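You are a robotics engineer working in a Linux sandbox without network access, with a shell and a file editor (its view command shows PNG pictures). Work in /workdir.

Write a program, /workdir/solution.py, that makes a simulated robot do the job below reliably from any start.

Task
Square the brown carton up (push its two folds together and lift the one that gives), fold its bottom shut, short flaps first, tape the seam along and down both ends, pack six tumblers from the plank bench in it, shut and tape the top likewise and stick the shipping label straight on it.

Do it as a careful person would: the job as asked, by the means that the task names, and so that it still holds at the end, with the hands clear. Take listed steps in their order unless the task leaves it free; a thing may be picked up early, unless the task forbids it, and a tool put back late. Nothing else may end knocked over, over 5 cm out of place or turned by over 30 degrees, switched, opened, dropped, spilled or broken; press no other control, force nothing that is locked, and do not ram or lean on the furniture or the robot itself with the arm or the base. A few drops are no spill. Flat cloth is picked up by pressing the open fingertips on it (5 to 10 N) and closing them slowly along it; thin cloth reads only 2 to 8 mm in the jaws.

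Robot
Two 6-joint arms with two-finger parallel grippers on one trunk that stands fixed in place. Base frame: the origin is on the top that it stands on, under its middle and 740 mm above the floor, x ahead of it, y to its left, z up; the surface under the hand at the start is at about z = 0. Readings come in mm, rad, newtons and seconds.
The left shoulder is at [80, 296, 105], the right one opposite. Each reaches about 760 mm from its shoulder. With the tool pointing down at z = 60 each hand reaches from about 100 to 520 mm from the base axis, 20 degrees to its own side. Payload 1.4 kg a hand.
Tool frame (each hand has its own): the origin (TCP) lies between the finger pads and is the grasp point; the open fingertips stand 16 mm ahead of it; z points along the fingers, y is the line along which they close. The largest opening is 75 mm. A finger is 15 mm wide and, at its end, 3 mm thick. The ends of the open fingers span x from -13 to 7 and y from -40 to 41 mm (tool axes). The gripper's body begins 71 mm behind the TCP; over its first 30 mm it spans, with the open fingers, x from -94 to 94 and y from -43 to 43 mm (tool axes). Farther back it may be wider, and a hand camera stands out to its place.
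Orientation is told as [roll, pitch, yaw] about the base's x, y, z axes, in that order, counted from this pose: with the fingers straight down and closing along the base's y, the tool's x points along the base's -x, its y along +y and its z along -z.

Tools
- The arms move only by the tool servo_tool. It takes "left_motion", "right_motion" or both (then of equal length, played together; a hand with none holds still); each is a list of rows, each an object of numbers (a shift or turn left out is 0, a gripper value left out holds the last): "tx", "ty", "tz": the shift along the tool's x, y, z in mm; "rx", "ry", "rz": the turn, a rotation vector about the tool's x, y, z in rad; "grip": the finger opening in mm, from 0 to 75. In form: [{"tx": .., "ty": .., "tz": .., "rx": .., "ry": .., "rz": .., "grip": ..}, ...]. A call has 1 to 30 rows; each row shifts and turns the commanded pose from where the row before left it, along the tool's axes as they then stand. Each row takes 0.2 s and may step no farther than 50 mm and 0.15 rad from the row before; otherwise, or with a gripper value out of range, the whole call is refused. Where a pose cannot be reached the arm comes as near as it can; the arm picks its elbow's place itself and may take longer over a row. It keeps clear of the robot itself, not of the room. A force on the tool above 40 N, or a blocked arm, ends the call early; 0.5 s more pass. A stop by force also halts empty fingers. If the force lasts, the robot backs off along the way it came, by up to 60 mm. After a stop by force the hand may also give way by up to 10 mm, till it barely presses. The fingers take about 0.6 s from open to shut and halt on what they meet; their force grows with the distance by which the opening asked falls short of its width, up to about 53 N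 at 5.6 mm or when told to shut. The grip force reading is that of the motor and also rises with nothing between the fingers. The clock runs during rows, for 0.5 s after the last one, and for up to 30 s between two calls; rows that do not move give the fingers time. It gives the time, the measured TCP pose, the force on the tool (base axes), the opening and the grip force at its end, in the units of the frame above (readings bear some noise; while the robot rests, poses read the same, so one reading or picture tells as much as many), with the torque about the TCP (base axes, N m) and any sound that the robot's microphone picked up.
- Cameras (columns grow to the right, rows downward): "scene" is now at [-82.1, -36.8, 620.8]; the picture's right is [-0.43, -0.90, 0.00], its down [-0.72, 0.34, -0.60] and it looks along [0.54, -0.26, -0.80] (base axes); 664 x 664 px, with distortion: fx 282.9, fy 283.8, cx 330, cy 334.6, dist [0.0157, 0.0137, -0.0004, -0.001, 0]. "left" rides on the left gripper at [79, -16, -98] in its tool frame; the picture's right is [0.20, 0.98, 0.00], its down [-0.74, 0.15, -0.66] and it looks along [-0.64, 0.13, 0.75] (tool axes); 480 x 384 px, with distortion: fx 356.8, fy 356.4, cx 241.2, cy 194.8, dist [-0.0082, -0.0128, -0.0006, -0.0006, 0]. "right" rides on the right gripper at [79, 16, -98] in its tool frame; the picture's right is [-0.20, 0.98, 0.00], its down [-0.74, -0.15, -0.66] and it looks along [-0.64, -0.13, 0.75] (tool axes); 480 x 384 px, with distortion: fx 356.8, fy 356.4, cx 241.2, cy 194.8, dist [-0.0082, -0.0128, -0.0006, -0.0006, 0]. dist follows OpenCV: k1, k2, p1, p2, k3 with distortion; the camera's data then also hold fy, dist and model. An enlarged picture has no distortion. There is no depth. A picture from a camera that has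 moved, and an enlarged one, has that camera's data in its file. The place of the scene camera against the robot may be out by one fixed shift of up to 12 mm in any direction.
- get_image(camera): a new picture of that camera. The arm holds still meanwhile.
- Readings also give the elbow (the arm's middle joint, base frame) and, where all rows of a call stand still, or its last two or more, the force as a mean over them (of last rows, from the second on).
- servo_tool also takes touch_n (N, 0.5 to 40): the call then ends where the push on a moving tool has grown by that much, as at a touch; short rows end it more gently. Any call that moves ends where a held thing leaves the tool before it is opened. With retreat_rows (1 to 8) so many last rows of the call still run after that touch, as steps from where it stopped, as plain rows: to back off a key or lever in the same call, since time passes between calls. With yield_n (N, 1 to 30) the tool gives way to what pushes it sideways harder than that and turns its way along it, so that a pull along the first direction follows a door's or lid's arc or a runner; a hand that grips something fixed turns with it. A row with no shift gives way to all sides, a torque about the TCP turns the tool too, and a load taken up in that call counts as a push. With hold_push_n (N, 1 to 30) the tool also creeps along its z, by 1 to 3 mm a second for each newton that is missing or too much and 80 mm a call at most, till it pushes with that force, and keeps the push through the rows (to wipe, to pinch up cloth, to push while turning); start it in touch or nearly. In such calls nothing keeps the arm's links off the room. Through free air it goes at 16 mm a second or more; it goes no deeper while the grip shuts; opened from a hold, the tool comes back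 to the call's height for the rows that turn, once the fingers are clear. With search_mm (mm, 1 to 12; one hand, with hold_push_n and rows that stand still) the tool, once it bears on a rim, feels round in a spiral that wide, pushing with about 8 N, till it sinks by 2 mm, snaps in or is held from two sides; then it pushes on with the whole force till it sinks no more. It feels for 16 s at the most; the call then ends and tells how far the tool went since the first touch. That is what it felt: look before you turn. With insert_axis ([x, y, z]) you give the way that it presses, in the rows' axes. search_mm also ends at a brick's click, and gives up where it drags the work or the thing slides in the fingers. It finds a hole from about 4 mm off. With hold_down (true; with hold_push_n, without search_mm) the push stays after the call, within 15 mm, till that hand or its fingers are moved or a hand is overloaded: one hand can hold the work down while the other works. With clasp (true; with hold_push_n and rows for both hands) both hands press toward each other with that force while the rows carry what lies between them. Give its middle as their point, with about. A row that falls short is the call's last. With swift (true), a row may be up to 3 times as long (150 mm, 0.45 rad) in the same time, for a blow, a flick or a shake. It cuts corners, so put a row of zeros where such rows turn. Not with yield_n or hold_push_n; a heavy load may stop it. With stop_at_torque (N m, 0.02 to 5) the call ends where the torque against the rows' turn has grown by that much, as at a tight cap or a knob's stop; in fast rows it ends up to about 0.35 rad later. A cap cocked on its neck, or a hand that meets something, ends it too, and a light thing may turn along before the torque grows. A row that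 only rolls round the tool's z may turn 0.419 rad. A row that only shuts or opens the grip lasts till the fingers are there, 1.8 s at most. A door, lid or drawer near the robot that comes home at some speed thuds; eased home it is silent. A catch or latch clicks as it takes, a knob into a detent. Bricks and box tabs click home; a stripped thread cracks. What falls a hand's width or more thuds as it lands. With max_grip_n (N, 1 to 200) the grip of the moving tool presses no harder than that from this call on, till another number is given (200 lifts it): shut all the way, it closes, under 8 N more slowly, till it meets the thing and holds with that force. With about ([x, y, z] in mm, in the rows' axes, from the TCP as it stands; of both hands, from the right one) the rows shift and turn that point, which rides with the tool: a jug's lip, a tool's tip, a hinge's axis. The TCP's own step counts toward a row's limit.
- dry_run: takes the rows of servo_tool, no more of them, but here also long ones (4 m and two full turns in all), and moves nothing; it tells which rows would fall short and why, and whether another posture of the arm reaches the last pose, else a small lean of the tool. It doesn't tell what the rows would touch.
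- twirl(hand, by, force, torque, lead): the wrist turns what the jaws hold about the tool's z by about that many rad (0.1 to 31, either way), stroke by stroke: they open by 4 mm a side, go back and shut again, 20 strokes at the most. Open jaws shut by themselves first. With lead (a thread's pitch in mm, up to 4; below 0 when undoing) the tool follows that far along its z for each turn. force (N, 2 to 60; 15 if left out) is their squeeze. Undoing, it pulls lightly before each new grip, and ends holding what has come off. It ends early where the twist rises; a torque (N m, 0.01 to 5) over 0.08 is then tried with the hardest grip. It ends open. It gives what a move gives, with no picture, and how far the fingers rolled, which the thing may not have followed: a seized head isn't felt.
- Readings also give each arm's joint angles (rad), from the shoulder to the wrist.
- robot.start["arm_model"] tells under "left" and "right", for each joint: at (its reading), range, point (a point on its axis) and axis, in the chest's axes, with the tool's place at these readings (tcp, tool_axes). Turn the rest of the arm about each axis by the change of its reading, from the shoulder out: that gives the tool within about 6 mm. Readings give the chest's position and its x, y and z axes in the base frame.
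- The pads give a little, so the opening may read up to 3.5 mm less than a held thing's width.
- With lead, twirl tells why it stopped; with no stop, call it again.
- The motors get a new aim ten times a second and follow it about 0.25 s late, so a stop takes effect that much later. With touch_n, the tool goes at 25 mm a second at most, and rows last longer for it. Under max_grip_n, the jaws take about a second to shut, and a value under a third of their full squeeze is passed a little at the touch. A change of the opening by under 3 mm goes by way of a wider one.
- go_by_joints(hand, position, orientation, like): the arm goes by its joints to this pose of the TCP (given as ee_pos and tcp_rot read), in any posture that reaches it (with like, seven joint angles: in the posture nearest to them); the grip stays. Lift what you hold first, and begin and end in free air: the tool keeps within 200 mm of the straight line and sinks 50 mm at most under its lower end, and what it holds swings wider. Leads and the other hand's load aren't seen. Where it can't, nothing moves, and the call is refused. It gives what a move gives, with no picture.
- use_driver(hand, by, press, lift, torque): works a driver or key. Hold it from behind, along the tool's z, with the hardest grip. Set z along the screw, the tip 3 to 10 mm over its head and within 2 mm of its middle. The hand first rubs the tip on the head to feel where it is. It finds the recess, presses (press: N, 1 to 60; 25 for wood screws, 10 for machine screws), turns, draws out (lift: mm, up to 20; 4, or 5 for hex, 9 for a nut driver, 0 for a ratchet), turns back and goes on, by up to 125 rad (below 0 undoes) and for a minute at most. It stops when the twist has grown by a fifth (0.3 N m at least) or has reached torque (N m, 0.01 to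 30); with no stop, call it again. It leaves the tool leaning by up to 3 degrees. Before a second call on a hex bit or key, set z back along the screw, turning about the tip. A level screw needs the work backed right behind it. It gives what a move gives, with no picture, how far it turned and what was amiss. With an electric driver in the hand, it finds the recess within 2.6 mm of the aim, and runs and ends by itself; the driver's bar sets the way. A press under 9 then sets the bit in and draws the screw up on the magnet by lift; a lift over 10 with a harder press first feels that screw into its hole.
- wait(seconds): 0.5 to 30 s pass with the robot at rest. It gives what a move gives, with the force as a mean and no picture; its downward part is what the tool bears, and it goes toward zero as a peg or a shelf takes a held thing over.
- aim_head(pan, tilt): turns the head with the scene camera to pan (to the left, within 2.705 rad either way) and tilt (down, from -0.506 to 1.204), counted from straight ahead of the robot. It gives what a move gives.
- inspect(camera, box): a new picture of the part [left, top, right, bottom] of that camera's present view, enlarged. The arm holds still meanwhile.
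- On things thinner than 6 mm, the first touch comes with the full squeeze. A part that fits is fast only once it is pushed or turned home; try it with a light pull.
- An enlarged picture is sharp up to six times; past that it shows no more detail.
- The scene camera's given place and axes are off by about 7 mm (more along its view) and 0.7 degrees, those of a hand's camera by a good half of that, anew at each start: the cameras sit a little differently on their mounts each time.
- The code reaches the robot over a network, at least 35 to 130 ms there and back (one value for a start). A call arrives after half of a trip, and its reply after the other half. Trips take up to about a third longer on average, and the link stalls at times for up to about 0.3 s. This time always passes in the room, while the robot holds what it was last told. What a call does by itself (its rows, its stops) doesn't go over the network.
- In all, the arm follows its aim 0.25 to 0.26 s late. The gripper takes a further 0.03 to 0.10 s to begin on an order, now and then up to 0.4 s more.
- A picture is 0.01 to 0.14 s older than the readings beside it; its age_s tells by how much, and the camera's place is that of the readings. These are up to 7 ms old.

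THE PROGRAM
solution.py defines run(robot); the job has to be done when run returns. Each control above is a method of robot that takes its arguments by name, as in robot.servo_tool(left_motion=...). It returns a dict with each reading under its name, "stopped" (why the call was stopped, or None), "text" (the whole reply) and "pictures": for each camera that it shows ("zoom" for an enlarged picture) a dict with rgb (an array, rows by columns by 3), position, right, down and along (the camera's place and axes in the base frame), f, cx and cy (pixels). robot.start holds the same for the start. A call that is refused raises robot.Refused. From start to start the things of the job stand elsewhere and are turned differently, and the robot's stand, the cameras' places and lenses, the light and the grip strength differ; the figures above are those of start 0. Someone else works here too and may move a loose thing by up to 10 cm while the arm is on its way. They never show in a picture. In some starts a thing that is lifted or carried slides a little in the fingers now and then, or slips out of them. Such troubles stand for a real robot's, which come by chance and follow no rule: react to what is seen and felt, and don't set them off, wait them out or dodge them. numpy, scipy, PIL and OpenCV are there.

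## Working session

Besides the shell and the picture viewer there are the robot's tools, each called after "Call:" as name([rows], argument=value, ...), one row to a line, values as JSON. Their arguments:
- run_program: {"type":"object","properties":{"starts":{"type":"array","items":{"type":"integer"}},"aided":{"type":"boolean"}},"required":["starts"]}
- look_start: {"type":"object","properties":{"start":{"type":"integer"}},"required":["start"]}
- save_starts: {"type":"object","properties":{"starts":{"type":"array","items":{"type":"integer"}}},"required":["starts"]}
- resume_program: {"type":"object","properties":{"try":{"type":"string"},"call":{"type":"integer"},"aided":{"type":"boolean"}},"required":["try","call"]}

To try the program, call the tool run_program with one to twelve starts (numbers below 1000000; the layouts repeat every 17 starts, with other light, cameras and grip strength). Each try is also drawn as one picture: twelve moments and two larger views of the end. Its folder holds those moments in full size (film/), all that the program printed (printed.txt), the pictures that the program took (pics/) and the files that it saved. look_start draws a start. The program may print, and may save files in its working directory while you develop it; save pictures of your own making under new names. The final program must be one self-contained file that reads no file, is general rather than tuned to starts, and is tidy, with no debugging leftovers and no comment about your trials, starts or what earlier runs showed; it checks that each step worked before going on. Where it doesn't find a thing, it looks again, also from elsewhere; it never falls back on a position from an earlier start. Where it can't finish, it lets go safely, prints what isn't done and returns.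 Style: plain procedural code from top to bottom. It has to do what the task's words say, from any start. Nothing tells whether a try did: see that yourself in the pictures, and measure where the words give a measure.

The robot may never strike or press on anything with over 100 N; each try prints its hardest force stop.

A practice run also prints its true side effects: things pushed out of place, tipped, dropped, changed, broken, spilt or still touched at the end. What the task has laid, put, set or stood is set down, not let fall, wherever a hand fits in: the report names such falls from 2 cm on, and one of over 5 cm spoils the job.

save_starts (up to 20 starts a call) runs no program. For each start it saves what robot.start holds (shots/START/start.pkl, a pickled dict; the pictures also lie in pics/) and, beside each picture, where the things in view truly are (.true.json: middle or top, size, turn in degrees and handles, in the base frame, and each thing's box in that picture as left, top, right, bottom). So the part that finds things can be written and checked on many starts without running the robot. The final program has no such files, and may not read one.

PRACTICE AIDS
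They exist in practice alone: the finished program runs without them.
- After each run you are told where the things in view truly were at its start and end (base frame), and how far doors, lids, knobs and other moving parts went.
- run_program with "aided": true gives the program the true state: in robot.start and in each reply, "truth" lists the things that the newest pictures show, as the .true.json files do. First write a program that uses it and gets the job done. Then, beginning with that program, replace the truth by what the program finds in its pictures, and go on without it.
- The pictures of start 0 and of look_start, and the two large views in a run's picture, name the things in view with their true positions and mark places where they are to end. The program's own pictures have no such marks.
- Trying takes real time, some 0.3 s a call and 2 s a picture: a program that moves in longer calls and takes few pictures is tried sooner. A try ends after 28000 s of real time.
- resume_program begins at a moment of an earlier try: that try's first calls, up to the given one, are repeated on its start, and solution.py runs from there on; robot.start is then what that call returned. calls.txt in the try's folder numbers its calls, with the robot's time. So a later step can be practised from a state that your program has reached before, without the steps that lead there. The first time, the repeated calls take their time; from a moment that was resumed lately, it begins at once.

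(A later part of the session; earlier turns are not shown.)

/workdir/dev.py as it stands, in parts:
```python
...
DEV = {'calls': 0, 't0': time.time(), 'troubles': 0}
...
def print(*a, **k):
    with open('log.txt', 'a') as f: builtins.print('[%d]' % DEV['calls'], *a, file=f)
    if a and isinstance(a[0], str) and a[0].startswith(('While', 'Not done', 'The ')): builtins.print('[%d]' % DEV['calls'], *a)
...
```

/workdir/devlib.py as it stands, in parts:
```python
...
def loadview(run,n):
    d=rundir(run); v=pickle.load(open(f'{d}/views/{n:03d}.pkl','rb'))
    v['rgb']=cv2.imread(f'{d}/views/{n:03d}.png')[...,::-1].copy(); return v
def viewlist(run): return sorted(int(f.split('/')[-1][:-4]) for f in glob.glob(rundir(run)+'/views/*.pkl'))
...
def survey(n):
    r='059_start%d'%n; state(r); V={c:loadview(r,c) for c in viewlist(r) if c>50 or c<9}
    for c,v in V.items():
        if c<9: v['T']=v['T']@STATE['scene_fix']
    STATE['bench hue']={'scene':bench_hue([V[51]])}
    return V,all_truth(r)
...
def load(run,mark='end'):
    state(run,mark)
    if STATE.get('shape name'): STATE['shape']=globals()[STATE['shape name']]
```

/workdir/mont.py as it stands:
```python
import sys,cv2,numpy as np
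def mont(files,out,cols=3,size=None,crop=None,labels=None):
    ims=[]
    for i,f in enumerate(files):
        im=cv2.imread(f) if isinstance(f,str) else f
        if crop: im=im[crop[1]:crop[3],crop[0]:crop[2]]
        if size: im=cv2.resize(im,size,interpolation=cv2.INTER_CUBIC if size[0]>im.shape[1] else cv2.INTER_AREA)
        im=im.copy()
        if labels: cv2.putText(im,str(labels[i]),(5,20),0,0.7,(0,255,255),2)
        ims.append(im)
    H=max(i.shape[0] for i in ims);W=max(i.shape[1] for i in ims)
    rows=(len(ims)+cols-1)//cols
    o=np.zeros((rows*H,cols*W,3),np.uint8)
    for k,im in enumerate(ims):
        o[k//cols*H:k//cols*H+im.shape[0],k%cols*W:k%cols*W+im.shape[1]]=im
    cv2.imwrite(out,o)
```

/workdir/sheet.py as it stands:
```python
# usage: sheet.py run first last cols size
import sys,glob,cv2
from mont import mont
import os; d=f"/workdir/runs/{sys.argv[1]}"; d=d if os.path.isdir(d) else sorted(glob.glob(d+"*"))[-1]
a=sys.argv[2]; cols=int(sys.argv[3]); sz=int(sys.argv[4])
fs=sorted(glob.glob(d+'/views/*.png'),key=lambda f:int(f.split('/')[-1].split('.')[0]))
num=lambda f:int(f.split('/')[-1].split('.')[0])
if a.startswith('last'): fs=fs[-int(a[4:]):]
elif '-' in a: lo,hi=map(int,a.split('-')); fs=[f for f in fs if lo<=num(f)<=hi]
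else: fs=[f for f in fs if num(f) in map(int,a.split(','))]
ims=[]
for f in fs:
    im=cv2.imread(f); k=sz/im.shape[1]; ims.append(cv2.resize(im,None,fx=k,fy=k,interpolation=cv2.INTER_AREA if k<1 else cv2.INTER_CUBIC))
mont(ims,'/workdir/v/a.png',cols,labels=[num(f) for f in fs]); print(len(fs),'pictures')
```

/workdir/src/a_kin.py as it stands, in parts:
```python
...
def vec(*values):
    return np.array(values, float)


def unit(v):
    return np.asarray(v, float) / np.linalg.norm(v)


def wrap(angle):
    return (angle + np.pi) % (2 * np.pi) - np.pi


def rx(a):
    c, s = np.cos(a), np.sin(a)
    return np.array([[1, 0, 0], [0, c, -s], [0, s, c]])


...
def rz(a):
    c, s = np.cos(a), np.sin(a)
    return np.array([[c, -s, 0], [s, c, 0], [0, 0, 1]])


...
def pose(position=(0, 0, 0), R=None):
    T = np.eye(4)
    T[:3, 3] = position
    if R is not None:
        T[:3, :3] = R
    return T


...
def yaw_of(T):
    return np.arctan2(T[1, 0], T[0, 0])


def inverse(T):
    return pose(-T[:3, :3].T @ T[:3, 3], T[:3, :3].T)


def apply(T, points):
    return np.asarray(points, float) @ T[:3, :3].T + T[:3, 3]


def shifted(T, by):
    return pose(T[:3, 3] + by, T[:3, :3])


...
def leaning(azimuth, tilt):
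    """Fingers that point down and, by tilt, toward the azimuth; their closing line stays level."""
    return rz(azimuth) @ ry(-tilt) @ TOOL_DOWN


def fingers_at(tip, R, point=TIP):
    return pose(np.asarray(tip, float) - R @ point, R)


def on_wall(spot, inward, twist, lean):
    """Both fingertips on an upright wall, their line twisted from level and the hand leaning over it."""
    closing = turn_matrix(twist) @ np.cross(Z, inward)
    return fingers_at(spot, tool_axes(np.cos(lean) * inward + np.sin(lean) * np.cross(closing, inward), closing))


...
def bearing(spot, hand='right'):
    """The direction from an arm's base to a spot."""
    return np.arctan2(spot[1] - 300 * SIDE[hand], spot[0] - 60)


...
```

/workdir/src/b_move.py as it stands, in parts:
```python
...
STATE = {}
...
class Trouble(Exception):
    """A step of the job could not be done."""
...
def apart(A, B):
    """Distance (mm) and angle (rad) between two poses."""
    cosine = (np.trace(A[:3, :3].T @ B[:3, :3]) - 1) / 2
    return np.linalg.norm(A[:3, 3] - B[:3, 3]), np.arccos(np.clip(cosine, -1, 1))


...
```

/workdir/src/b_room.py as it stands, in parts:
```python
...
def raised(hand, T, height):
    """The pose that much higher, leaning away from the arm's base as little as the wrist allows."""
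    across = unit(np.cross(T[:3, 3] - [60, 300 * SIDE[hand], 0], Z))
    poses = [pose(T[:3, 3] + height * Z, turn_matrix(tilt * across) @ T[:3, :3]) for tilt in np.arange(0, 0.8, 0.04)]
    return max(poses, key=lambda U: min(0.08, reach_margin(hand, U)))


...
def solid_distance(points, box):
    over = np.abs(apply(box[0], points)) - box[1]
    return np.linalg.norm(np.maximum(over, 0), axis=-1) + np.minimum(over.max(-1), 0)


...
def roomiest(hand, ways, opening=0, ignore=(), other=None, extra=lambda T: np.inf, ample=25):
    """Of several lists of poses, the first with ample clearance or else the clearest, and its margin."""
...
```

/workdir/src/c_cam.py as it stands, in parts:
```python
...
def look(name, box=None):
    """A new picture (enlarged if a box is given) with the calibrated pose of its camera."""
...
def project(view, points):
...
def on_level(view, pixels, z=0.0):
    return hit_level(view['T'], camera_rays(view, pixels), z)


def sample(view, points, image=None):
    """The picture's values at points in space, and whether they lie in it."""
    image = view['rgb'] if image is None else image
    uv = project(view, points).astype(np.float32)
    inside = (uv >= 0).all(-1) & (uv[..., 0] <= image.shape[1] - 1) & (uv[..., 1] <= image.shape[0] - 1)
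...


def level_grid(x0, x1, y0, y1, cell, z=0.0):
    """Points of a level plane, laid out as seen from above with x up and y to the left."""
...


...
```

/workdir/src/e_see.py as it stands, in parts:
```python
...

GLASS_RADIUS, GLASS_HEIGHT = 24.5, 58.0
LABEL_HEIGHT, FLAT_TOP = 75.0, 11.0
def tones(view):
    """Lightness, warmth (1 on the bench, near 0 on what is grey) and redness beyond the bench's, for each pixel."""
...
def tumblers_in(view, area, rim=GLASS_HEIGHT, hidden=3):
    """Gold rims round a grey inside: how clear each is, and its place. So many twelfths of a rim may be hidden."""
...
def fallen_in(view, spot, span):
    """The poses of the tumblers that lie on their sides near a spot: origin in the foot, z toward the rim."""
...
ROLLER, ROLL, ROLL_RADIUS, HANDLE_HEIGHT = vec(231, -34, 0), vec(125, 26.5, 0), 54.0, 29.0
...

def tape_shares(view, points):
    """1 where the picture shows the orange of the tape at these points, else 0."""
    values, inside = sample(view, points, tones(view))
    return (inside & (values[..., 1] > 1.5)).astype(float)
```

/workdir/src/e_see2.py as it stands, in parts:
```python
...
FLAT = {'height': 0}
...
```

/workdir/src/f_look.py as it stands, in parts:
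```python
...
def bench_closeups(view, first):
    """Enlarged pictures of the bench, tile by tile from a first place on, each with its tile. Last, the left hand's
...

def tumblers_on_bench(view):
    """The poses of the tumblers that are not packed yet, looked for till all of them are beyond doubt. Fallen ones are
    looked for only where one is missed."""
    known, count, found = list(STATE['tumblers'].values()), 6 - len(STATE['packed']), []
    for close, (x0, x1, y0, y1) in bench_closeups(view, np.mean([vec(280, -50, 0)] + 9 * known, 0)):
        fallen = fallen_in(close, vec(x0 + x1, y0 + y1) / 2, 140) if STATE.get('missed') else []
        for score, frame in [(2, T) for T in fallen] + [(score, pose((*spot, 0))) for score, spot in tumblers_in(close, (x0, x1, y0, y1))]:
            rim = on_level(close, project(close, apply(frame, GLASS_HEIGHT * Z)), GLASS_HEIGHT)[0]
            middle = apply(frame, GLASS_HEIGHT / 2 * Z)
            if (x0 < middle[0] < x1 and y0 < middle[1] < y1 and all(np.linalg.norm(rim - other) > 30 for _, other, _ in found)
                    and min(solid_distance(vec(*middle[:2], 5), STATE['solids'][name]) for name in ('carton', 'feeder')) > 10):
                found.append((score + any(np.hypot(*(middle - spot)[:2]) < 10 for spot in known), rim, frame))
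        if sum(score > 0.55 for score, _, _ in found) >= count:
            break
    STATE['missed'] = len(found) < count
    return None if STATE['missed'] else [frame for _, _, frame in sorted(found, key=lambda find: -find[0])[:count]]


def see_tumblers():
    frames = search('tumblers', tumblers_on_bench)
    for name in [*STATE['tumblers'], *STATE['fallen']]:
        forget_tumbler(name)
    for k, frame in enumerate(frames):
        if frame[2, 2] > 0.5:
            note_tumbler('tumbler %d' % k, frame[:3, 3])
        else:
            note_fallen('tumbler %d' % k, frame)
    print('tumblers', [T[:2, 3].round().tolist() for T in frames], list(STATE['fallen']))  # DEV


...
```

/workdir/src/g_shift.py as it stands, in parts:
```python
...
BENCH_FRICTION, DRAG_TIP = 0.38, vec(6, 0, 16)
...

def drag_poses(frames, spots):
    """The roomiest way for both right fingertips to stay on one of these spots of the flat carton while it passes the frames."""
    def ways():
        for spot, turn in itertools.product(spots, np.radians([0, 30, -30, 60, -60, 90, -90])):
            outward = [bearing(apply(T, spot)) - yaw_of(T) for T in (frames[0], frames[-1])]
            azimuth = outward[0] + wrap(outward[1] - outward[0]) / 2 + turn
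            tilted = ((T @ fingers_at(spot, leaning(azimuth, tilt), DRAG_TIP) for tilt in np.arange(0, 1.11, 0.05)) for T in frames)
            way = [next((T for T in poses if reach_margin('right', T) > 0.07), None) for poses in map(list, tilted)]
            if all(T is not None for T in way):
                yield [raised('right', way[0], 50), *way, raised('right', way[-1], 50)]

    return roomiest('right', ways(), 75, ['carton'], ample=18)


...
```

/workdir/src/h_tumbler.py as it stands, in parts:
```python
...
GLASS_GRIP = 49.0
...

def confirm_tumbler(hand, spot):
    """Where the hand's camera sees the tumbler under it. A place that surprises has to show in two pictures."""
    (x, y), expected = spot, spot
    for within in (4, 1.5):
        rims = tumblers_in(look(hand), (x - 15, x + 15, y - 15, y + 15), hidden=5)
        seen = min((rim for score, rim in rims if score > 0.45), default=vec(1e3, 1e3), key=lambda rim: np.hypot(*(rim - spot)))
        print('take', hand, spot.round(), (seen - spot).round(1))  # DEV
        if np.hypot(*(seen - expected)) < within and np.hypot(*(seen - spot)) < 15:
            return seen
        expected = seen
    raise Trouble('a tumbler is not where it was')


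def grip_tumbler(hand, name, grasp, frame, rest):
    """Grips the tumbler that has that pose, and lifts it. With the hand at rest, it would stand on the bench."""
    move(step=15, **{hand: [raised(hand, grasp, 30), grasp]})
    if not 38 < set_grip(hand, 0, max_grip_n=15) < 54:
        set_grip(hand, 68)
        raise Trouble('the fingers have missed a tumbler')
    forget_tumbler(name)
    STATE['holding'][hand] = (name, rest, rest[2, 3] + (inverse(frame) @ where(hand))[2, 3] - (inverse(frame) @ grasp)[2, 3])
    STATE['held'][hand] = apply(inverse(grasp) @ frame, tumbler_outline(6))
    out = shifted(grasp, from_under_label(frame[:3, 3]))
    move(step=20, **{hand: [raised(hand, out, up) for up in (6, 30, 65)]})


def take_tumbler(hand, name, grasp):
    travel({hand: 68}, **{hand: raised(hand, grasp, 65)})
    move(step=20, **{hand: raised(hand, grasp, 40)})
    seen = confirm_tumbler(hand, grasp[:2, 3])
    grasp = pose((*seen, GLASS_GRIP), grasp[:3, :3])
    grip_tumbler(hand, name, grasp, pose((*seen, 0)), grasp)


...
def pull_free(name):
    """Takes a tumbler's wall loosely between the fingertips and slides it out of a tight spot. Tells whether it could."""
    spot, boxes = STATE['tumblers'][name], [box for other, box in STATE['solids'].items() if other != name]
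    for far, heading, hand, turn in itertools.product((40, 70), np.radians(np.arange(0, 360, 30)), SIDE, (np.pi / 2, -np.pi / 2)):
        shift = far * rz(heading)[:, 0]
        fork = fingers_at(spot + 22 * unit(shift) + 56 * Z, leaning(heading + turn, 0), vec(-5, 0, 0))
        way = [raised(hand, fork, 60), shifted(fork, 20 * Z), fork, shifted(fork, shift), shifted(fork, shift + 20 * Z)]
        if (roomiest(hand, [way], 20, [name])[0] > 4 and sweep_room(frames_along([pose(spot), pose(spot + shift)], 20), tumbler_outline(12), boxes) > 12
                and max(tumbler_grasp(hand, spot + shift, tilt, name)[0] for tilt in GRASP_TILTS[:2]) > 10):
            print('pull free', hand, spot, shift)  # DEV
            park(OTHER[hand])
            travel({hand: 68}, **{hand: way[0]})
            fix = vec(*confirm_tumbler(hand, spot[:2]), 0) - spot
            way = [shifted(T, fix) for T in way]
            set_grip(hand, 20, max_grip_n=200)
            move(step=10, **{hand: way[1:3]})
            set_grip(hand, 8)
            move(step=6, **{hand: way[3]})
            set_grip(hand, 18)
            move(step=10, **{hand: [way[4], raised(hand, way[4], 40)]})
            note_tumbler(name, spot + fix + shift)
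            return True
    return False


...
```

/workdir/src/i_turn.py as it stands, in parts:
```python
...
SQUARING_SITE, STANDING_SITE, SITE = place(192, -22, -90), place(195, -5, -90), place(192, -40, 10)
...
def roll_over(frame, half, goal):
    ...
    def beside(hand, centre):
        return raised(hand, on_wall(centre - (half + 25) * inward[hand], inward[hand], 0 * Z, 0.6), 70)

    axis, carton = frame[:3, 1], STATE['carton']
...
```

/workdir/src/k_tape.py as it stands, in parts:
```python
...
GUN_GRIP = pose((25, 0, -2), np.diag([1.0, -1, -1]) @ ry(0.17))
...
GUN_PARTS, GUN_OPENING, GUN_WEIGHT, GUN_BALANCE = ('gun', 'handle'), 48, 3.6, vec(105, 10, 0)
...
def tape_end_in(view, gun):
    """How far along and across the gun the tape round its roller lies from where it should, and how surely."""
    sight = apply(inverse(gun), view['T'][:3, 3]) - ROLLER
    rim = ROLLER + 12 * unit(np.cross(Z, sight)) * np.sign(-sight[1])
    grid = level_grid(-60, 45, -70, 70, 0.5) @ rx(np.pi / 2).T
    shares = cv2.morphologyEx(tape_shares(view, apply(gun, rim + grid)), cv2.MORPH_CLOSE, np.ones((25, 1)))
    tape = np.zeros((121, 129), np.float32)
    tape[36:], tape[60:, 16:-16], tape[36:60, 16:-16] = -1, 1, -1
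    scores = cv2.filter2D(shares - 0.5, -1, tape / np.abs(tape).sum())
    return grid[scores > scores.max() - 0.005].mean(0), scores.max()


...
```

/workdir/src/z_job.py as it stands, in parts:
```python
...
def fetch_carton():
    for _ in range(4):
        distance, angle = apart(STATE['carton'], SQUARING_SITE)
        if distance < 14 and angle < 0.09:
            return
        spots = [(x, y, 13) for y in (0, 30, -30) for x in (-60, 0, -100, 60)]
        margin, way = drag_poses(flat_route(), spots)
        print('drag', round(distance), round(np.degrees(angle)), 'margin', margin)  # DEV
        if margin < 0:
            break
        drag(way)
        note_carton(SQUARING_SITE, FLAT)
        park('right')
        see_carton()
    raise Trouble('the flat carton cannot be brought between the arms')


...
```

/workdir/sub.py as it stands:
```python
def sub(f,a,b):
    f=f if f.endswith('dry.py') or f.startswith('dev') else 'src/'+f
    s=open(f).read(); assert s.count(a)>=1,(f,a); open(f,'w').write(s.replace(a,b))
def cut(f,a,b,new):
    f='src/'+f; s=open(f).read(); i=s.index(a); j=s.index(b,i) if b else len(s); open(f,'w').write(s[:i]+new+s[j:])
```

View /workdir/v/a.png

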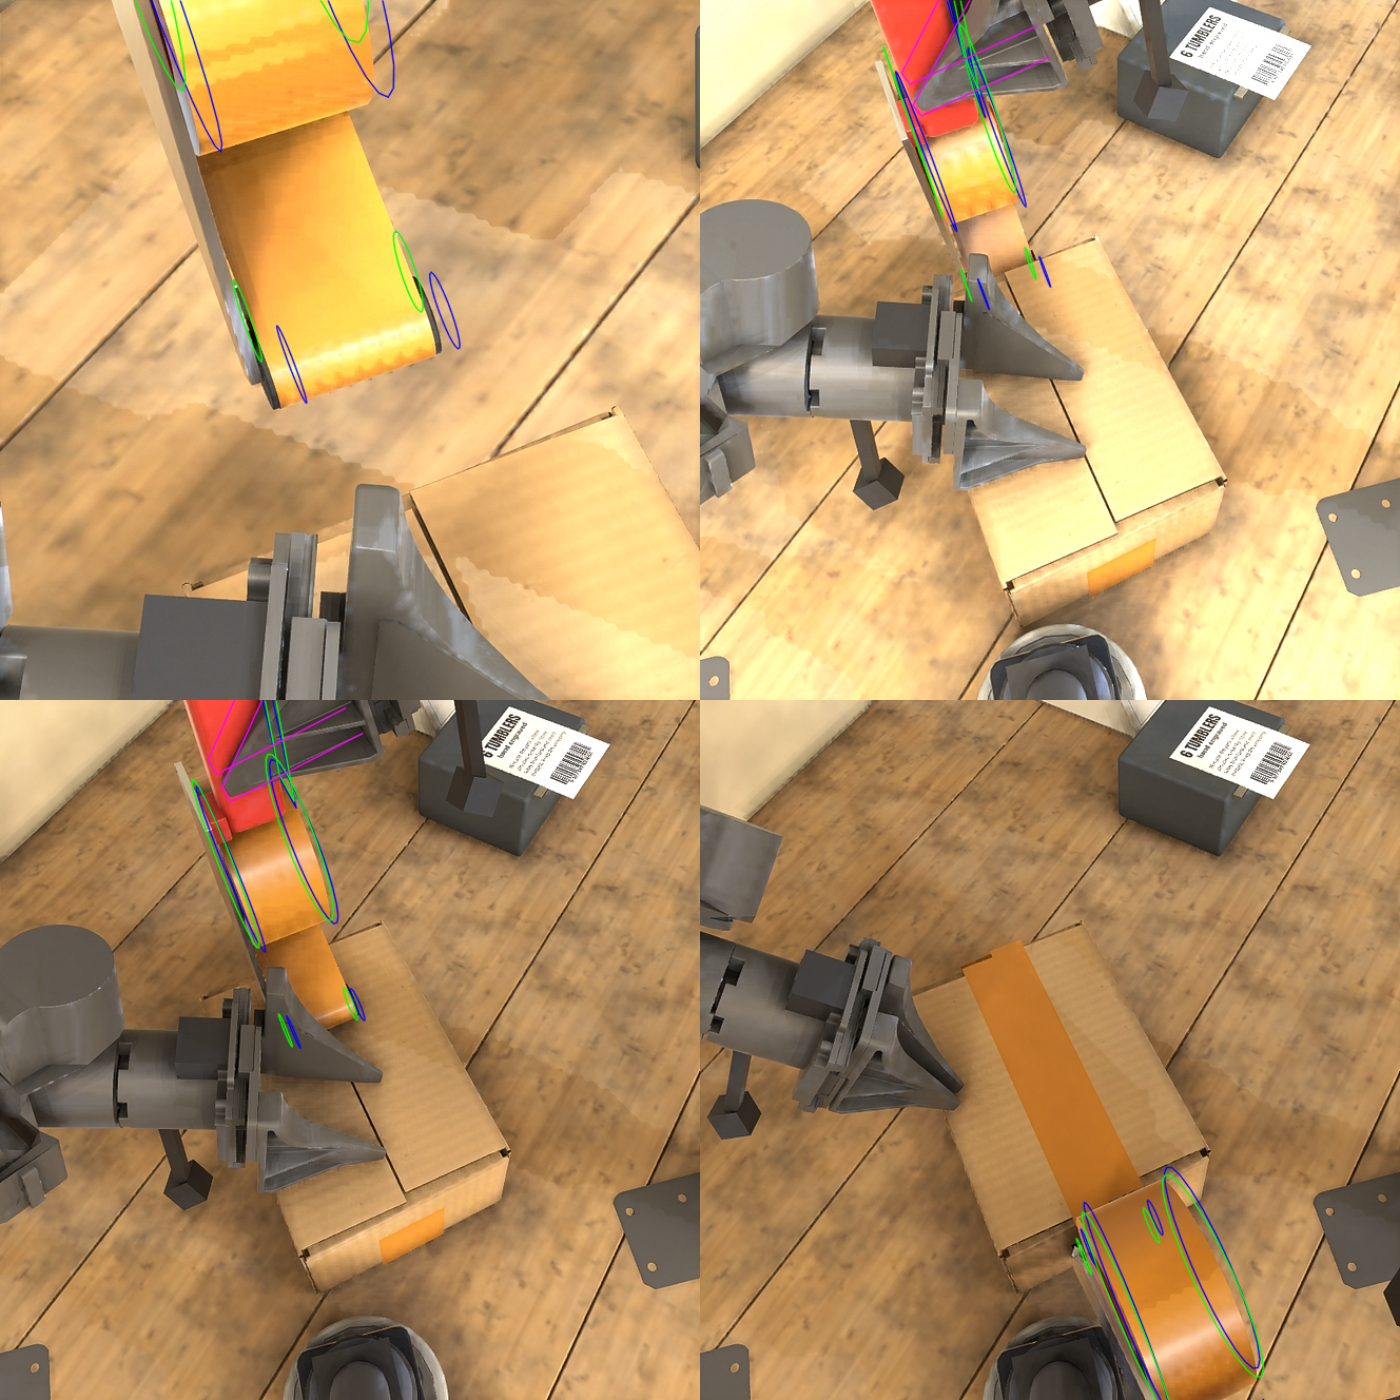

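```bash
cd /workdir && cat > t.py <<'EOF'
from devlib import *
import re
cases=[]
for f in sorted(glob.glob('runs/0[89]*/log.txt')):
    for l in open(f):
        m=re.match(r'\[(\d+)\] gun along, sideways (.*)',l)
        if m and os.path.exists(f[:-8]+'/views/%03d.png'%int(m[1])): cases.append((f.split('/')[1],int(m[1]),m[2]))
data=[]
for run,n,txt in cases:
    load(run,'end'); v=loadview(run,n); gun=v['hands']['right']@inverse(GUN_GRIP)
    data.append((run,n,txt,v,gun,STATE['bench hue']))
pickle.dump(data,open('/tmp/tapeends.pkl','wb'))
ims=[]
for run,n,txt,v,gun,hue in data:
    STATE['bench hue']=hue
    sight = apply(inverse(gun), v['T'][:3, 3]) - ROLLER
    rim = ROLLER + 12 * unit(np.cross(Z, sight)) * np.sign(-sight[1])
    grid = level_grid(-60, 45, -50, 50, 0.5) @ rx(np.pi / 2).T
    im,_=sample(v,apply(gun,rim+grid)); sh=tape_shares(v,apply(gun,rim+grid))
    a=im[...,::-1].copy(); cv2.putText(a,run[:3]+'_'+run[9:]+' '+txt.split()[0],(2,14),0,0.5,(255,0,0),1)
    ims.append(np.vstack([a,cv2.resize(np.uint8(255*np.dstack([sh]*3)),(200,105))]))
while len(ims)%8: ims.append(0*ims[0])
cv2.imwrite('v/a.png',np.vstack([np.hstack(ims[k:k+8]) for k in range(0,len(ims),8)]))
print(len(data))
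EOF
python3 t.py
```

```text
25
```

View /workdir/v/a.png

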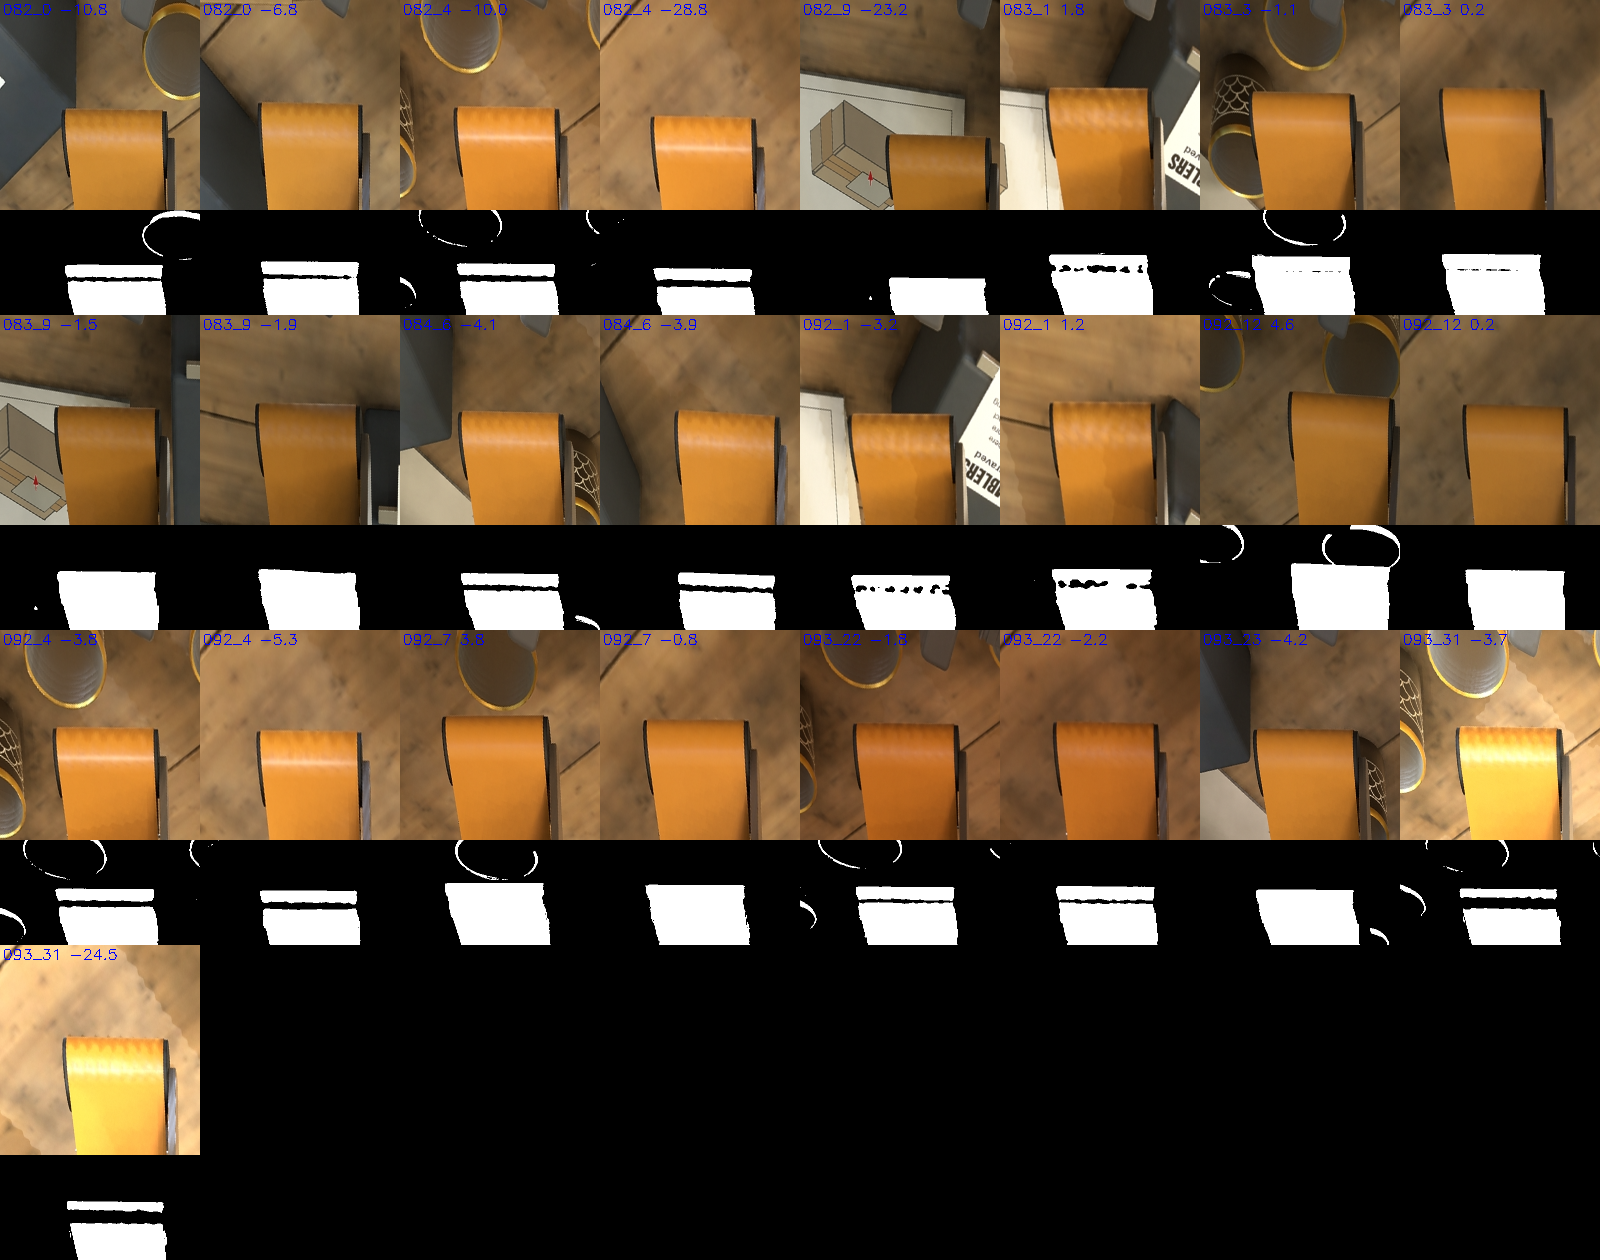

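```bash
cd /workdir && grep -h "tape shows" runs/09[23]*/log.txt runs/08[1-4]*/log.txt | sed 's/np.float64//g' | cut -c1-70 | paste - - ; cat > t.py <<'EOF'
from sub import sub, cut
sub('k_tape.py', """    shares = cv2.morphologyEx(tape_shares(view, apply(gun, rim + grid)), cv2.MORPH_CLOSE, np.ones((25, 1)))
""", """    shares = cv2.morphologyEx(tape_shares(view, apply(gun, rim + grid), 1.35), cv2.MORPH_OPEN, np.ones((5, 41)))
    shares = cv2.morphologyEx(shares, cv2.MORPH_CLOSE, np.ones((45, 1)))  # bridges the gloss on the roller
""")
sub('e_see.py', '''def tape_shares(view, points):''', '''def tape_shares(view, points, warmth=1.5):''')
sub('e_see.py', '''(values[..., 1] > 1.5)).astype(float)''', '''(values[..., 1] > warmth)).astype(float)''')
EOF
python3 t.py; cat > t.py <<'EOF'
from devlib import *
for run,n,txt,v,gun,hue in pickle.load(open('/tmp/tapeends.pkl','rb')):
    STATE['bench hue']=hue
    p,s=tape_end_in(v,gun); print(run,txt,'->',p.round(1),round(s,2))
EOF
python3 t.py
```

```text
[275] tape shows [(1.0), (1.0)]	[567] tape shows [(1.0), (1.0)]
[279] tape shows [(1.0), (1.0)]	[539] tape shows [(1.0), (1.0)]
[308] tape shows [(1.0), (1.0)]	[561] tape shows [(1.0), (1.0)]
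[309] tape shows [(1.0), (1.0)]	[571] tape shows [(1.0), (1.0)]
[325] tape shows [(1.0), (1.0)]	[584] tape shows [(1.0), (1.0)]
[364] tape shows [(1.0), (1.0)]	[321] tape shows [(1.0), (1.0)]
[292] tape shows [(1.0), (0.07142857142857142)]	[259] tape shows [(1.0), (1.0)]
[539] tape shows [(1.0), (1.0)]	[275] tape shows [(1.0), (0.07142857142857142)]
[342] tape shows [(1.0), (0.07142857142857142)]	[291] tape shows [(1.0), (0.7857142857142857)]
[365] tape shows [(1.0), (0.7857142857142857)]	[271] tape shows [(1.0), (1.0)]
[540] tape shows [(1.0), (1.0)]	[267] tape shows [(1.0), (1.0)]
[263] tape shows [(1.0), (1.0)]	[276] tape shows [(1.0), (1.0)]
[537] tape shows [(1.0), (1.0)]	[281] tape shows [(1.0), (1.0)]
[563] tape shows [(1.0), (1.0)]	[280] tape shows [(1.0), (1.0)]
[561] tape shows [(1.0), (1.0)]	
082_start0 -10.8 -8.0 0.48 -> [-9.8 -0.  -7.2] 0.49
082_start0 -6.8 -7.0 0.48 -> [-6.7 -0.  -5.2] 0.49
082_start4 -10.0 -5.4 0.41 -> [-8.8 -0.  -3.2] 0.49
082_start4 -28.8 -4.1 0.38 -> [-13.2  -0.   -1.8] 0.49
082_start9 -23.2 -6.5 0.48 -> [-23.2  -0.  -18.7] 0.49
083_start1 1.8 -0.8 0.48 -> [0.5 0.  0.2] 0.49
083_start3 -1.1 -3.2 0.42 -> [-1.2 -0.  -0.8] 0.48
083_start3 0.2 -2.9 0.48 -> [1.  0.  3.8] 0.49
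083_start9 -1.5 -4.0 0.49 -> [-1.7 -0.  -3.3] 0.49
083_start9 -1.9 -4.7 0.47 -> [-1.2 -0.  -3.8] 0.48
084_start6 -4.1 -5.6 0.48 -> [-3.2 -0.  -5.2] 0.48
084_start6 -3.9 -13.5 0.48 -> [ -3.9  -0.  -13.2] 0.49
092_start1 -3.2 -0.8 0.48 -> [-5.  -0.  -0.8] 0.49
092_start1 1.2 -1.8 0.49 -> [ 1.2 -0.  -1.5] 0.49
092_start12 4.6 -20.8 0.45 -> [  5.2  -0.  -19.8] 0.48
092_start12 0.2 -7.5 0.49 -> [-0.2 -0.  -7.5] 0.49
092_start4 -3.8 -5.4 0.46 -> [-4. -0. -3.] 0.49
092_start4 -5.3 -4.1 0.48 -> [-5.5 -0.  -4.5] 0.49
092_start7 3.8 -1.3 0.42 -> [2.  0.  2.2] 0.49
092_start7 -0.8 -1.2 0.49 -> [0.3 0.  1.8] 0.49
093_start22 -1.8 -6.2 0.49 -> [-1.8 -0.  -2.8] 0.49
093_start22 -2.2 -5.8 0.49 -> [-1.2 -0.  -3. ] 0.48
093_start23 -4.2 -4.4 0.48 -> [-4.5 -0.  -2.5] 0.48
093_start31 -3.7 -6.9 0.47 -> [-3.8 -0.  -4.5] 0.48
093_start31 -24.5 -8.6 0.44 -> [-1.7 -0.  -7.7] 0.48
```

```bash
cd /workdir && cat > t.py <<'EOF'
from devlib import *
for f in sorted(glob.glob('runs/09[23]*/mark_tape_*.pkl')+glob.glob('runs/08[23]*/mark_tape_*.pkl')):
    run=f.split('/')[1]; load(run,f.split('mark_')[1][:-4]); v=STATE['carton view']; top=STATE['shape']['height']+48
    def w(ys):
        lines = ([(x, y, top) for x in range(-96, 97, 6) for y in ys], [(-104, y, top - z) for z in range(6, 33, 4) for y in ys])
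        return [sample(v,apply(STATE['carton'],[l]),tones(v))[0][0,:,1] for l in lines]
    print(run,f[-10:-4],'tape',[np.quantile(a,[.1,.5]).round(2) for a in w((-12,12))],'card',[np.quantile(a,[.5,.9]).round(2) for a in w((-45,45))])
EOF
python3 t.py
```

```text
082_start0 bottom tape [array([2.26, 2.32]), array([2.21, 2.22])] card [array([1.05, 1.08]), array([0.91, 1.01])]
082_start0 pe_top tape [array([2.23, 2.32]), array([2.17, 2.19])] card [array([1.03, 1.08]), array([0.93, 0.95])]
082_start4 bottom tape [array([2.13, 2.22]), array([2.2 , 2.23])] card [array([1.08, 1.12]), array([0.87, 1.01])]
083_start1 bottom tape [array([2.12, 2.19]), array([2.07, 2.09])] card [array([1.  , 1.12]), array([1.  , 1.06])]
083_start3 bottom tape [array([2.34, 2.38]), array([2.17, 2.2 ])] card [array([1.03, 1.07]), array([0.95, 0.98])]
083_start3 pe_top tape [array([2.33, 2.39]), array([2.16, 2.2 ])] card [array([1.02, 1.06]), array([0.96, 0.99])]
083_start9 bottom tape [array([2.16, 2.24]), array([2.16, 2.19])] card [array([1.02, 1.07]), array([1.05, 1.06])]
083_start9 pe_top tape [array([2.18, 2.27]), array([2.07, 2.11])] card [array([1.01, 1.05]), array([1.06, 1.11])]
092_start1 bottom tape [array([2.1 , 2.19]), array([2.13, 2.15])] card [array([1.  , 1.13]), array([1.07, 1.09])]
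092_start1 pe_top tape [array([2.17, 2.24]), array([2.  , 2.01])] card [array([0.98, 1.03]), array([1.13, 1.16])]
092_start12 bottom tape [array([2.37, 2.4 ]), array([2.13, 2.14])] card [array([1.  , 1.03]), array([1.  , 1.03])]
092_start12 pe_top tape [array([2.38, 2.4 ]), array([2.16, 2.19])] card [array([1.  , 1.02]), array([1.01, 1.04])]
092_start4 bottom tape [array([2.13, 2.23]), array([2.16, 2.17])] card [array([1.08, 1.11]), array([0.86, 0.97])]
092_start4 pe_top tape [array([2.11, 2.25]), array([1.87, 1.9 ])] card [array([1.04, 1.11]), array([0.92, 0.94])]
092_start7 bottom tape [array([2.38, 2.42]), array([2.18, 2.22])] card [array([1.  , 1.03]), array([0.99, 1.02])]
092_start7 pe_top tape [array([2.38, 2.41]), array([2.15, 2.19])] card [array([0.99, 1.02]), array([1.01, 1.05])]
093_start22 bottom tape [array([2.33, 2.42]), array([2.22, 2.26])] card [array([1.04, 1.07]), array([0.91, 0.94])]
093_start22 pe_top tape [array([2.32, 2.41]), array([2.16, 2.19])] card [array([1.03, 1.07]), array([0.98, 1.01])]
093_start23 bottom tape [array([2.35, 2.4 ]), array([2.12, 2.18])] card [array([1.  , 1.03]), array([1.02, 1.03])]
093_start31 bottom tape [array([1.88, 1.94]), array([1.83, 1.85])] card [array([0.8 , 0.88]), array([0.59, 0.8 ])]
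```

```bash
cd /workdir && cat > t.py <<'EOF'
from sub import sub, cut
sub('k_tape.py', "apply(gun, rim + grid), 1.35)", "apply(gun, rim + grid))")
sub('e_see.py', '''def tape_shares(view, points, warmth=1.5):''', '''def tape_shares(view, points):''')
sub('e_see.py', '''(values[..., 1] > warmth)).astype(float)''', '''(values[..., 1] > 1.35)).astype(float)''')

cut('h_tumbler.py', 'def confirm_tumbler', 'def grip_tumbler', '''def confirm_tumbler(hand, spot):
    """How far off its spot the hand's camera sees the tumbler under it. A place that surprises has to show in two
    pictures. Seen at a flat angle, a rim that seems nearer or farther is rather higher or lower."""
    (x, y), expected = spot[:2], 0 * Z
    for _ in range(2):
        view = look(hand)
        rims = tumblers_in(view, (x - 18, x + 18, y - 18, y + 18), hidden=5)
        off = min((vec(*(rim - (x, y)), 0) for score, rim in rims if score > 0.45), default=1e3 * X, key=np.linalg.norm)
        sight = unit(vec(x, y, GLASS_HEIGHT) - view['T'][:3, 3])
        off = off - sight * (off @ sight) * np.clip((0.75 + sight[2]) / 0.3, 0, 0.9)
        print('take', hand, spot[:2].round(), off.round(1), sight[2].round(2))  # DEV
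        if np.linalg.norm(off - expected) < 4 and np.linalg.norm(off) < 15:
            return off
        expected = off
    raise Trouble('a tumbler is not where it was')


''')
sub('h_tumbler.py', '''    seen = confirm_tumbler(hand, grasp[:2, 3])
    grasp = pose((*seen, GLASS_GRIP), grasp[:3, :3])
    grip_tumbler(hand, name, grasp, pose((*seen, 0)), grasp)
''', '''    off = confirm_tumbler(hand, grasp[:3, 3])
    grip_tumbler(hand, name, shifted(grasp, off), pose(grasp[:3, 3] * [1, 1, 0] + off), shifted(grasp, off * [1, 1, 0]))
''')
sub('h_tumbler.py', "fix = vec(*confirm_tumbler(hand, spot[:2]), 0) - spot", "fix = confirm_tumbler(hand, spot)")

sub('i_turn.py', '''        return raised(hand, on_wall(centre - (half + 25) * inward[hand], inward[hand], 0 * Z, 0.6), 70)
''', '''        ways = ([raised(hand, on_wall(centre - (half + 25) * inward[hand], inward[hand], 0 * Z, lean), up)]
                for up in (70, 45) for lean in (0.6, 0.75))
        return roomiest(hand, ways, 30, ['carton'], ample=18)[1][0]
''')

cut('f_look.py', 'def tumblers_on_bench', 'def see_tumblers', '''def tumblers_on_bench(view):
    """The poses of the tumblers that are not packed yet, looked for till all of them are beyond doubt. Fallen ones are
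    looked for only where one is missed."""
    known, count, found = list(STATE['tumblers'].values()), 6 - len(STATE['packed']), []
    taken = [STATE['solids'][name] for name in ('feeder', *GUN_PARTS) + ('carton',) * (STATE['shape'] is not FLAT)]
    for close, (x0, x1, y0, y1) in bench_closeups(view, np.mean([vec(280, -50, 0)] + 9 * known, 0)):
        fallen = fallen_in(close, vec(x0 + x1, y0 + y1) / 2, 140) if STATE.get('missed') else []
        standing = [(score, pose((*spot, 0))) for score, spot in tumblers_in(close, (x0, x1, y0, y1))]
        for score, frame in [(CLEAR_RIM, T) for T in fallen] + standing:
            rim = on_level(close, project(close, apply(frame, GLASS_HEIGHT * Z)), GLASS_HEIGHT)[0]
            middle = apply(frame, GLASS_HEIGHT / 2 * Z)
            if (x0 < middle[0] < x1 and y0 < middle[1] < y1 and all(np.linalg.norm(rim - other) > 30 for _, other, _ in found)
                    and min(solid_distance(vec(*middle[:2], 5), box) for box in taken) > 0):
                found.append((score + any(np.hypot(*(middle - spot)[:2]) < 10 for spot in known), rim, frame))
        if sum(score > CLEAR_RIM for score, _, _ in found) >= count:
            break
    STATE['missed'] = len(found) < count
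    return None if STATE['missed'] else [frame for _, _, frame in sorted(found, key=lambda find: -find[0])[:count]]


''')
sub('e_see.py', 'GLASS_RADIUS, GLASS_HEIGHT = 24.5, 58.0', 'GLASS_RADIUS, GLASS_HEIGHT, CLEAR_RIM = 24.5, 58.0, 0.55')
EOF
python3 t.py; grep -n -E "fallen|tumblers|While" runs/093_start27/log.txt | cut -c1-200; cat > t.py <<'EOF'
from devlib import *
load('093_start27','trouble2'); print(STATE['gun'][:2,3], yaw_of(STATE['gun']), [solid_distance(vec(506,-459,5),STATE['solids'][n]) for n in ('gun','leaflet','carton')])
print(viewlist('093_start27')[-30:])
EOF
python3 t.py
```

```text
6:[63] tumblers [[304.0, -45.0], [334.0, 63.0], [276.0, 144.0], [153.0, 90.0], [164.0, 196.0], [194.0, 16.0]] []
14:[77] While making room: a tumbler is not where it was
15:[77]  ['make_room', 'clear_tumblers', '<genexpr>', 'relocate', 'take_tumbler', 'confirm_tumbler']
18:[91] tumblers [[304.0, -45.0], [164.0, 196.0], [153.0, 90.0], [276.0, 144.0], [194.0, 16.0], [378.0, 140.0]] []
25:[99] While making room: a move ended early: stopped in row 2 (left hand): the held thing left the tool; the commanded pose is now the measured one
26:[99]  ['make_room', 'clear_tumblers', '<genexpr>', 'relocate', 'put_tumbler', 'travel', 'play']
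29:[112] fallen [166.  87.  21.] 60.0 1.03 1.14
30:[112] fallen [170. 197.  21.] 50.0 1.07 1.18
31:[112] fallen [282. 147.  21.] 20.0 1.06 1.21
32:[112] fallen [212.  15.  21.] 85.0 0.96 1.14
33:[112] fallen [390. 139.  21.] 35.0 1.02 1.19
34:[113] fallen [162.  89.  21.] 55.0 0.9 1.1
35:[113] fallen [178. 197.  21.] 70.0 0.9 1.16
36:[114] fallen [244. -71.  21.] -160.0 1.29 0.74
37:[122] fallen [ 204. -501.   21.] 25.0 0.61 0.62
38:[123] fallen [ 532. -471.   21.] -25.0 1.15 0.73
39:[123] fallen [ 574. -489.   21.] 155.0 0.92 0.56
40:[123] tumblers [[506.0, -459.0], [164.0, 196.0], [276.0, 144.0], [153.0, 90.0], [194.0, 16.0], [378.0, 140.0]] ['tumbler 0']
41:[123] While making room: no hand can stand a fallen tumbler up
42:[123]  ['make_room', 'gather_tumblers', 'stand_up']
[ 132.8  -506.97] -0.1316599900169622 [np.float64(121.67130607507767), np.float64(16.34006369831208), np.float64(226.3033159854344)]
[85, 86, 87, 88, 89, 90, 91, 94, 95, 100, 101, 107, 108, 109, 110, 111, 112, 113, 114, 115, 116, 117, 118, 119, 120, 121, 122, 123, 124, 125]
```

```bash
cd /workdir && python3 sheet.py 093_start27 114,123,124 3 520; python3 - <<'EOF'
import sys; sys.path.insert(0,'/workdir')
from devlib import *
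v=loadview('093_start27',124); print([(t['name'],t.get('centre') or t.get('top'),t.get('tilt')) for t in v['truth'] if 'tumbler' in t['name']])
EOF
```

```text
3 pictures
[('tumbler', [376.0, 139.0, 29.0], 0), ('tumbler', [237.0, -68.0, 30.0], 86), ('tumbler', [193.0, 18.0, 29.0], 0), ('tumbler', [275.0, 144.0, 29.0], 0), ('tumbler', [163.0, 197.0, 29.0], 0), ('tumbler', [152.0, 91.0, 29.0], 0)]
```

View /workdir/v/a.png

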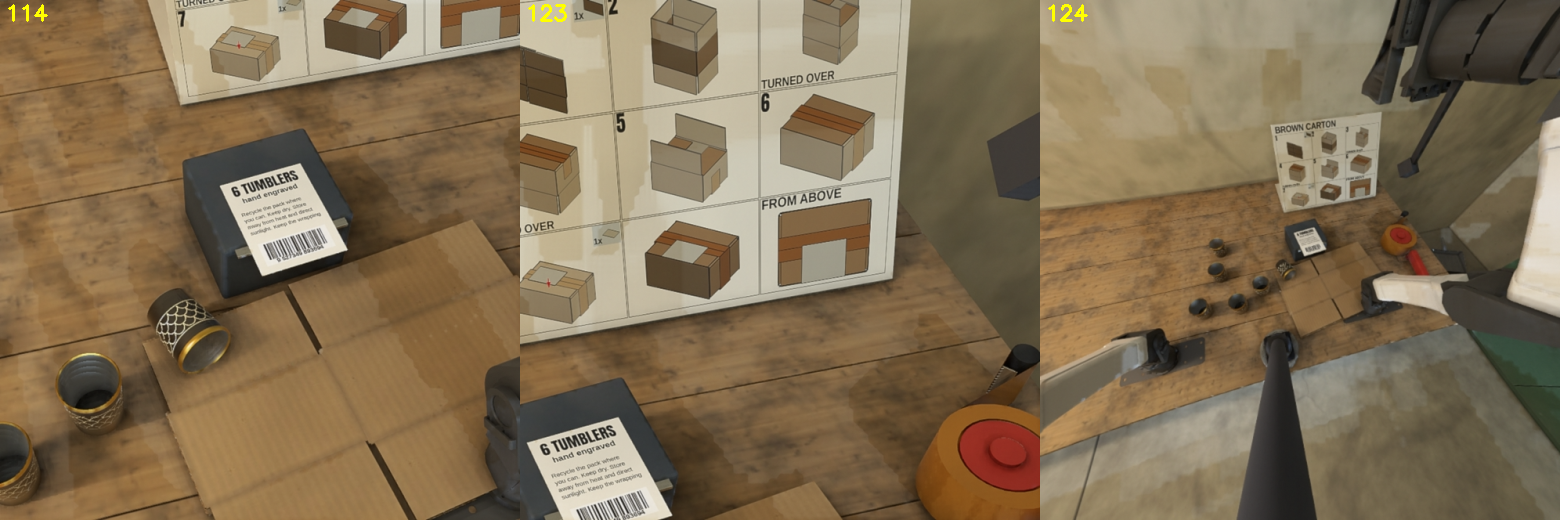

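```bash
cd /workdir && cat > t.py <<'EOF'
from sub import sub, cut
cut('f_look.py', 'def tumblers_on_bench', 'def see_tumblers', '''def tumblers_on_bench(view):
    """The poses of the tumblers that are not packed yet, looked for till all of them are beyond doubt. Fallen ones are
    looked for only where one is missed."""
    known, count, found = list(STATE['tumblers'].values()), 6 - len(STATE['packed']), []
    flat = STATE['shape'] is FLAT
    taken = [STATE['solids'][name] for name in ('feeder', 'leaflet', *GUN_PARTS) + ('carton',) * (not flat)]
    for close, (x0, x1, y0, y1) in bench_closeups(view, np.mean([vec(280, -50, 0)] + 9 * known, 0)):
        fallen = fallen_in(close, vec(x0 + x1, y0 + y1) / 2, 140) if STATE.get('missed') else []
        standing = [(score, pose((*spot, 0))) for score, spot in tumblers_in(close, (x0, x1, y0, y1))]
        for score, frame in [(CLEAR_RIM, T) for T in fallen] + standing:
            rim = on_level(close, project(close, apply(frame, GLASS_HEIGHT * Z)), GLASS_HEIGHT)[0]
            middle = apply(frame, GLASS_HEIGHT / 2 * Z)
            foot, sight = vec(*middle[:2], 5), close['T'][:3, 3] - middle
            if (x0 < middle[0] < x1 and y0 < middle[1] < y1 and all(np.linalg.norm(rim - other) > 30 for _, other, _ in found)
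                    and min(solid_distance(foot, box) for box in taken) > 6):
                lift = FLAT_TOP * (flat and solid_distance(foot, STATE['solids']['carton']) < 0)
                score += any(np.hypot(*(middle - spot)[:2]) < 10 for spot in known)
                found.append((score, rim, shifted(frame, lift * sight / sight[2])))
        if sum(score > CLEAR_RIM for score, _, _ in found) >= count:
            break
    STATE['missed'] = len(found) < count
    return None if STATE['missed'] else [frame for _, _, frame in sorted(found, key=lambda find: -find[0])[:count]]


''')
sub('g_shift.py', '''def drag_poses(frames, spots):
    """The roomiest way for both right fingertips to stay on one of these spots of the flat carton while it passes the frames."""
    def ways():
        for spot, turn in itertools.product(spots, np.radians([0, 30, -30, 60, -60, 90, -90])):
            outward = [bearing(apply(T, spot)) - yaw_of(T) for T in (frames[0], frames[-1])]
            azimuth = outward[0] + wrap(outward[1] - outward[0]) / 2 + turn
            tilted = ((T @ fingers_at(spot, leaning(azimuth, tilt), DRAG_TIP) for tilt in np.arange(0, 1.11, 0.05)) for T in frames)
''', '''def drag_poses(frames, spots):
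    """The roomiest way for both right fingertips to stay on one of these spots of the flat carton while it passes the
    frames. They turn a little farther, since the carton's turn trails theirs."""
    def ways():
        for spot, turn in itertools.product(np.array(spots), np.radians([0, 30, -30, 60, -60, 90, -90])):
            outward = [bearing(apply(T, spot)) - yaw_of(T) for T in (frames[0], frames[-1])]
            azimuth = outward[0] + wrap(outward[1] - outward[0]) / 2 + turn
            beyond = frames[-1] @ pose(spot, rz(np.clip(wrap(yaw_of(frames[-1]) - yaw_of(frames[0])), -0.13, 0.13))) @ pose(-spot)
            tilted = ((T @ fingers_at(spot, leaning(azimuth, tilt), DRAG_TIP) for tilt in np.arange(0, 1.11, 0.05))
                      for T in frames[:-1] + [beyond])
''')
sub('z_job.py', '''    for _ in range(4):
        distance, angle = apart(STATE['carton'], SQUARING_SITE)
        if distance < 14 and angle < 0.09:
            return
''', '''    for tried in range(6):
        distance, angle = apart(STATE['carton'], SQUARING_SITE)
        if distance < 14 and angle < 0.08 + 0.02 * tried:
            return
''')
EOF
python3 t.py; cat > t.py <<'EOF'
from devlib import *
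import types
load('093_start27','trouble2'); STATE['missed']=True
views=[loadview('093_start27',n) for n in range(112,124)]
view=loadview('093_start27',111)
it=iter(views)
import devlib
devlib.look_at=lambda *a,**k: next(it)
print([ (T[:3,3].round(), apply(T,29*Z).round()) for T in tumblers_on_bench(view)])
EOF
python3 t.py | tail -3
```

```text
fallen [178. 197.  21.] 70.0 0.9 1.16
fallen [244. -71.  21.] -160.0 1.29 0.74
[(array([164., 196.,   0.]), array([164., 196.,  29.])), (array([276., 144.,   0.]), array([276., 144.,  29.])), (array([153.,  90.,   0.]), array([153.,  90.,  29.])), (array([194.,  16.,   0.]), array([194.,  16.,  29.])), (array([378., 140.,   0.]), array([378., 140.,  29.])), (array([ 254., -117.,   11.]), array([ 254., -117.,   40.]))]
```

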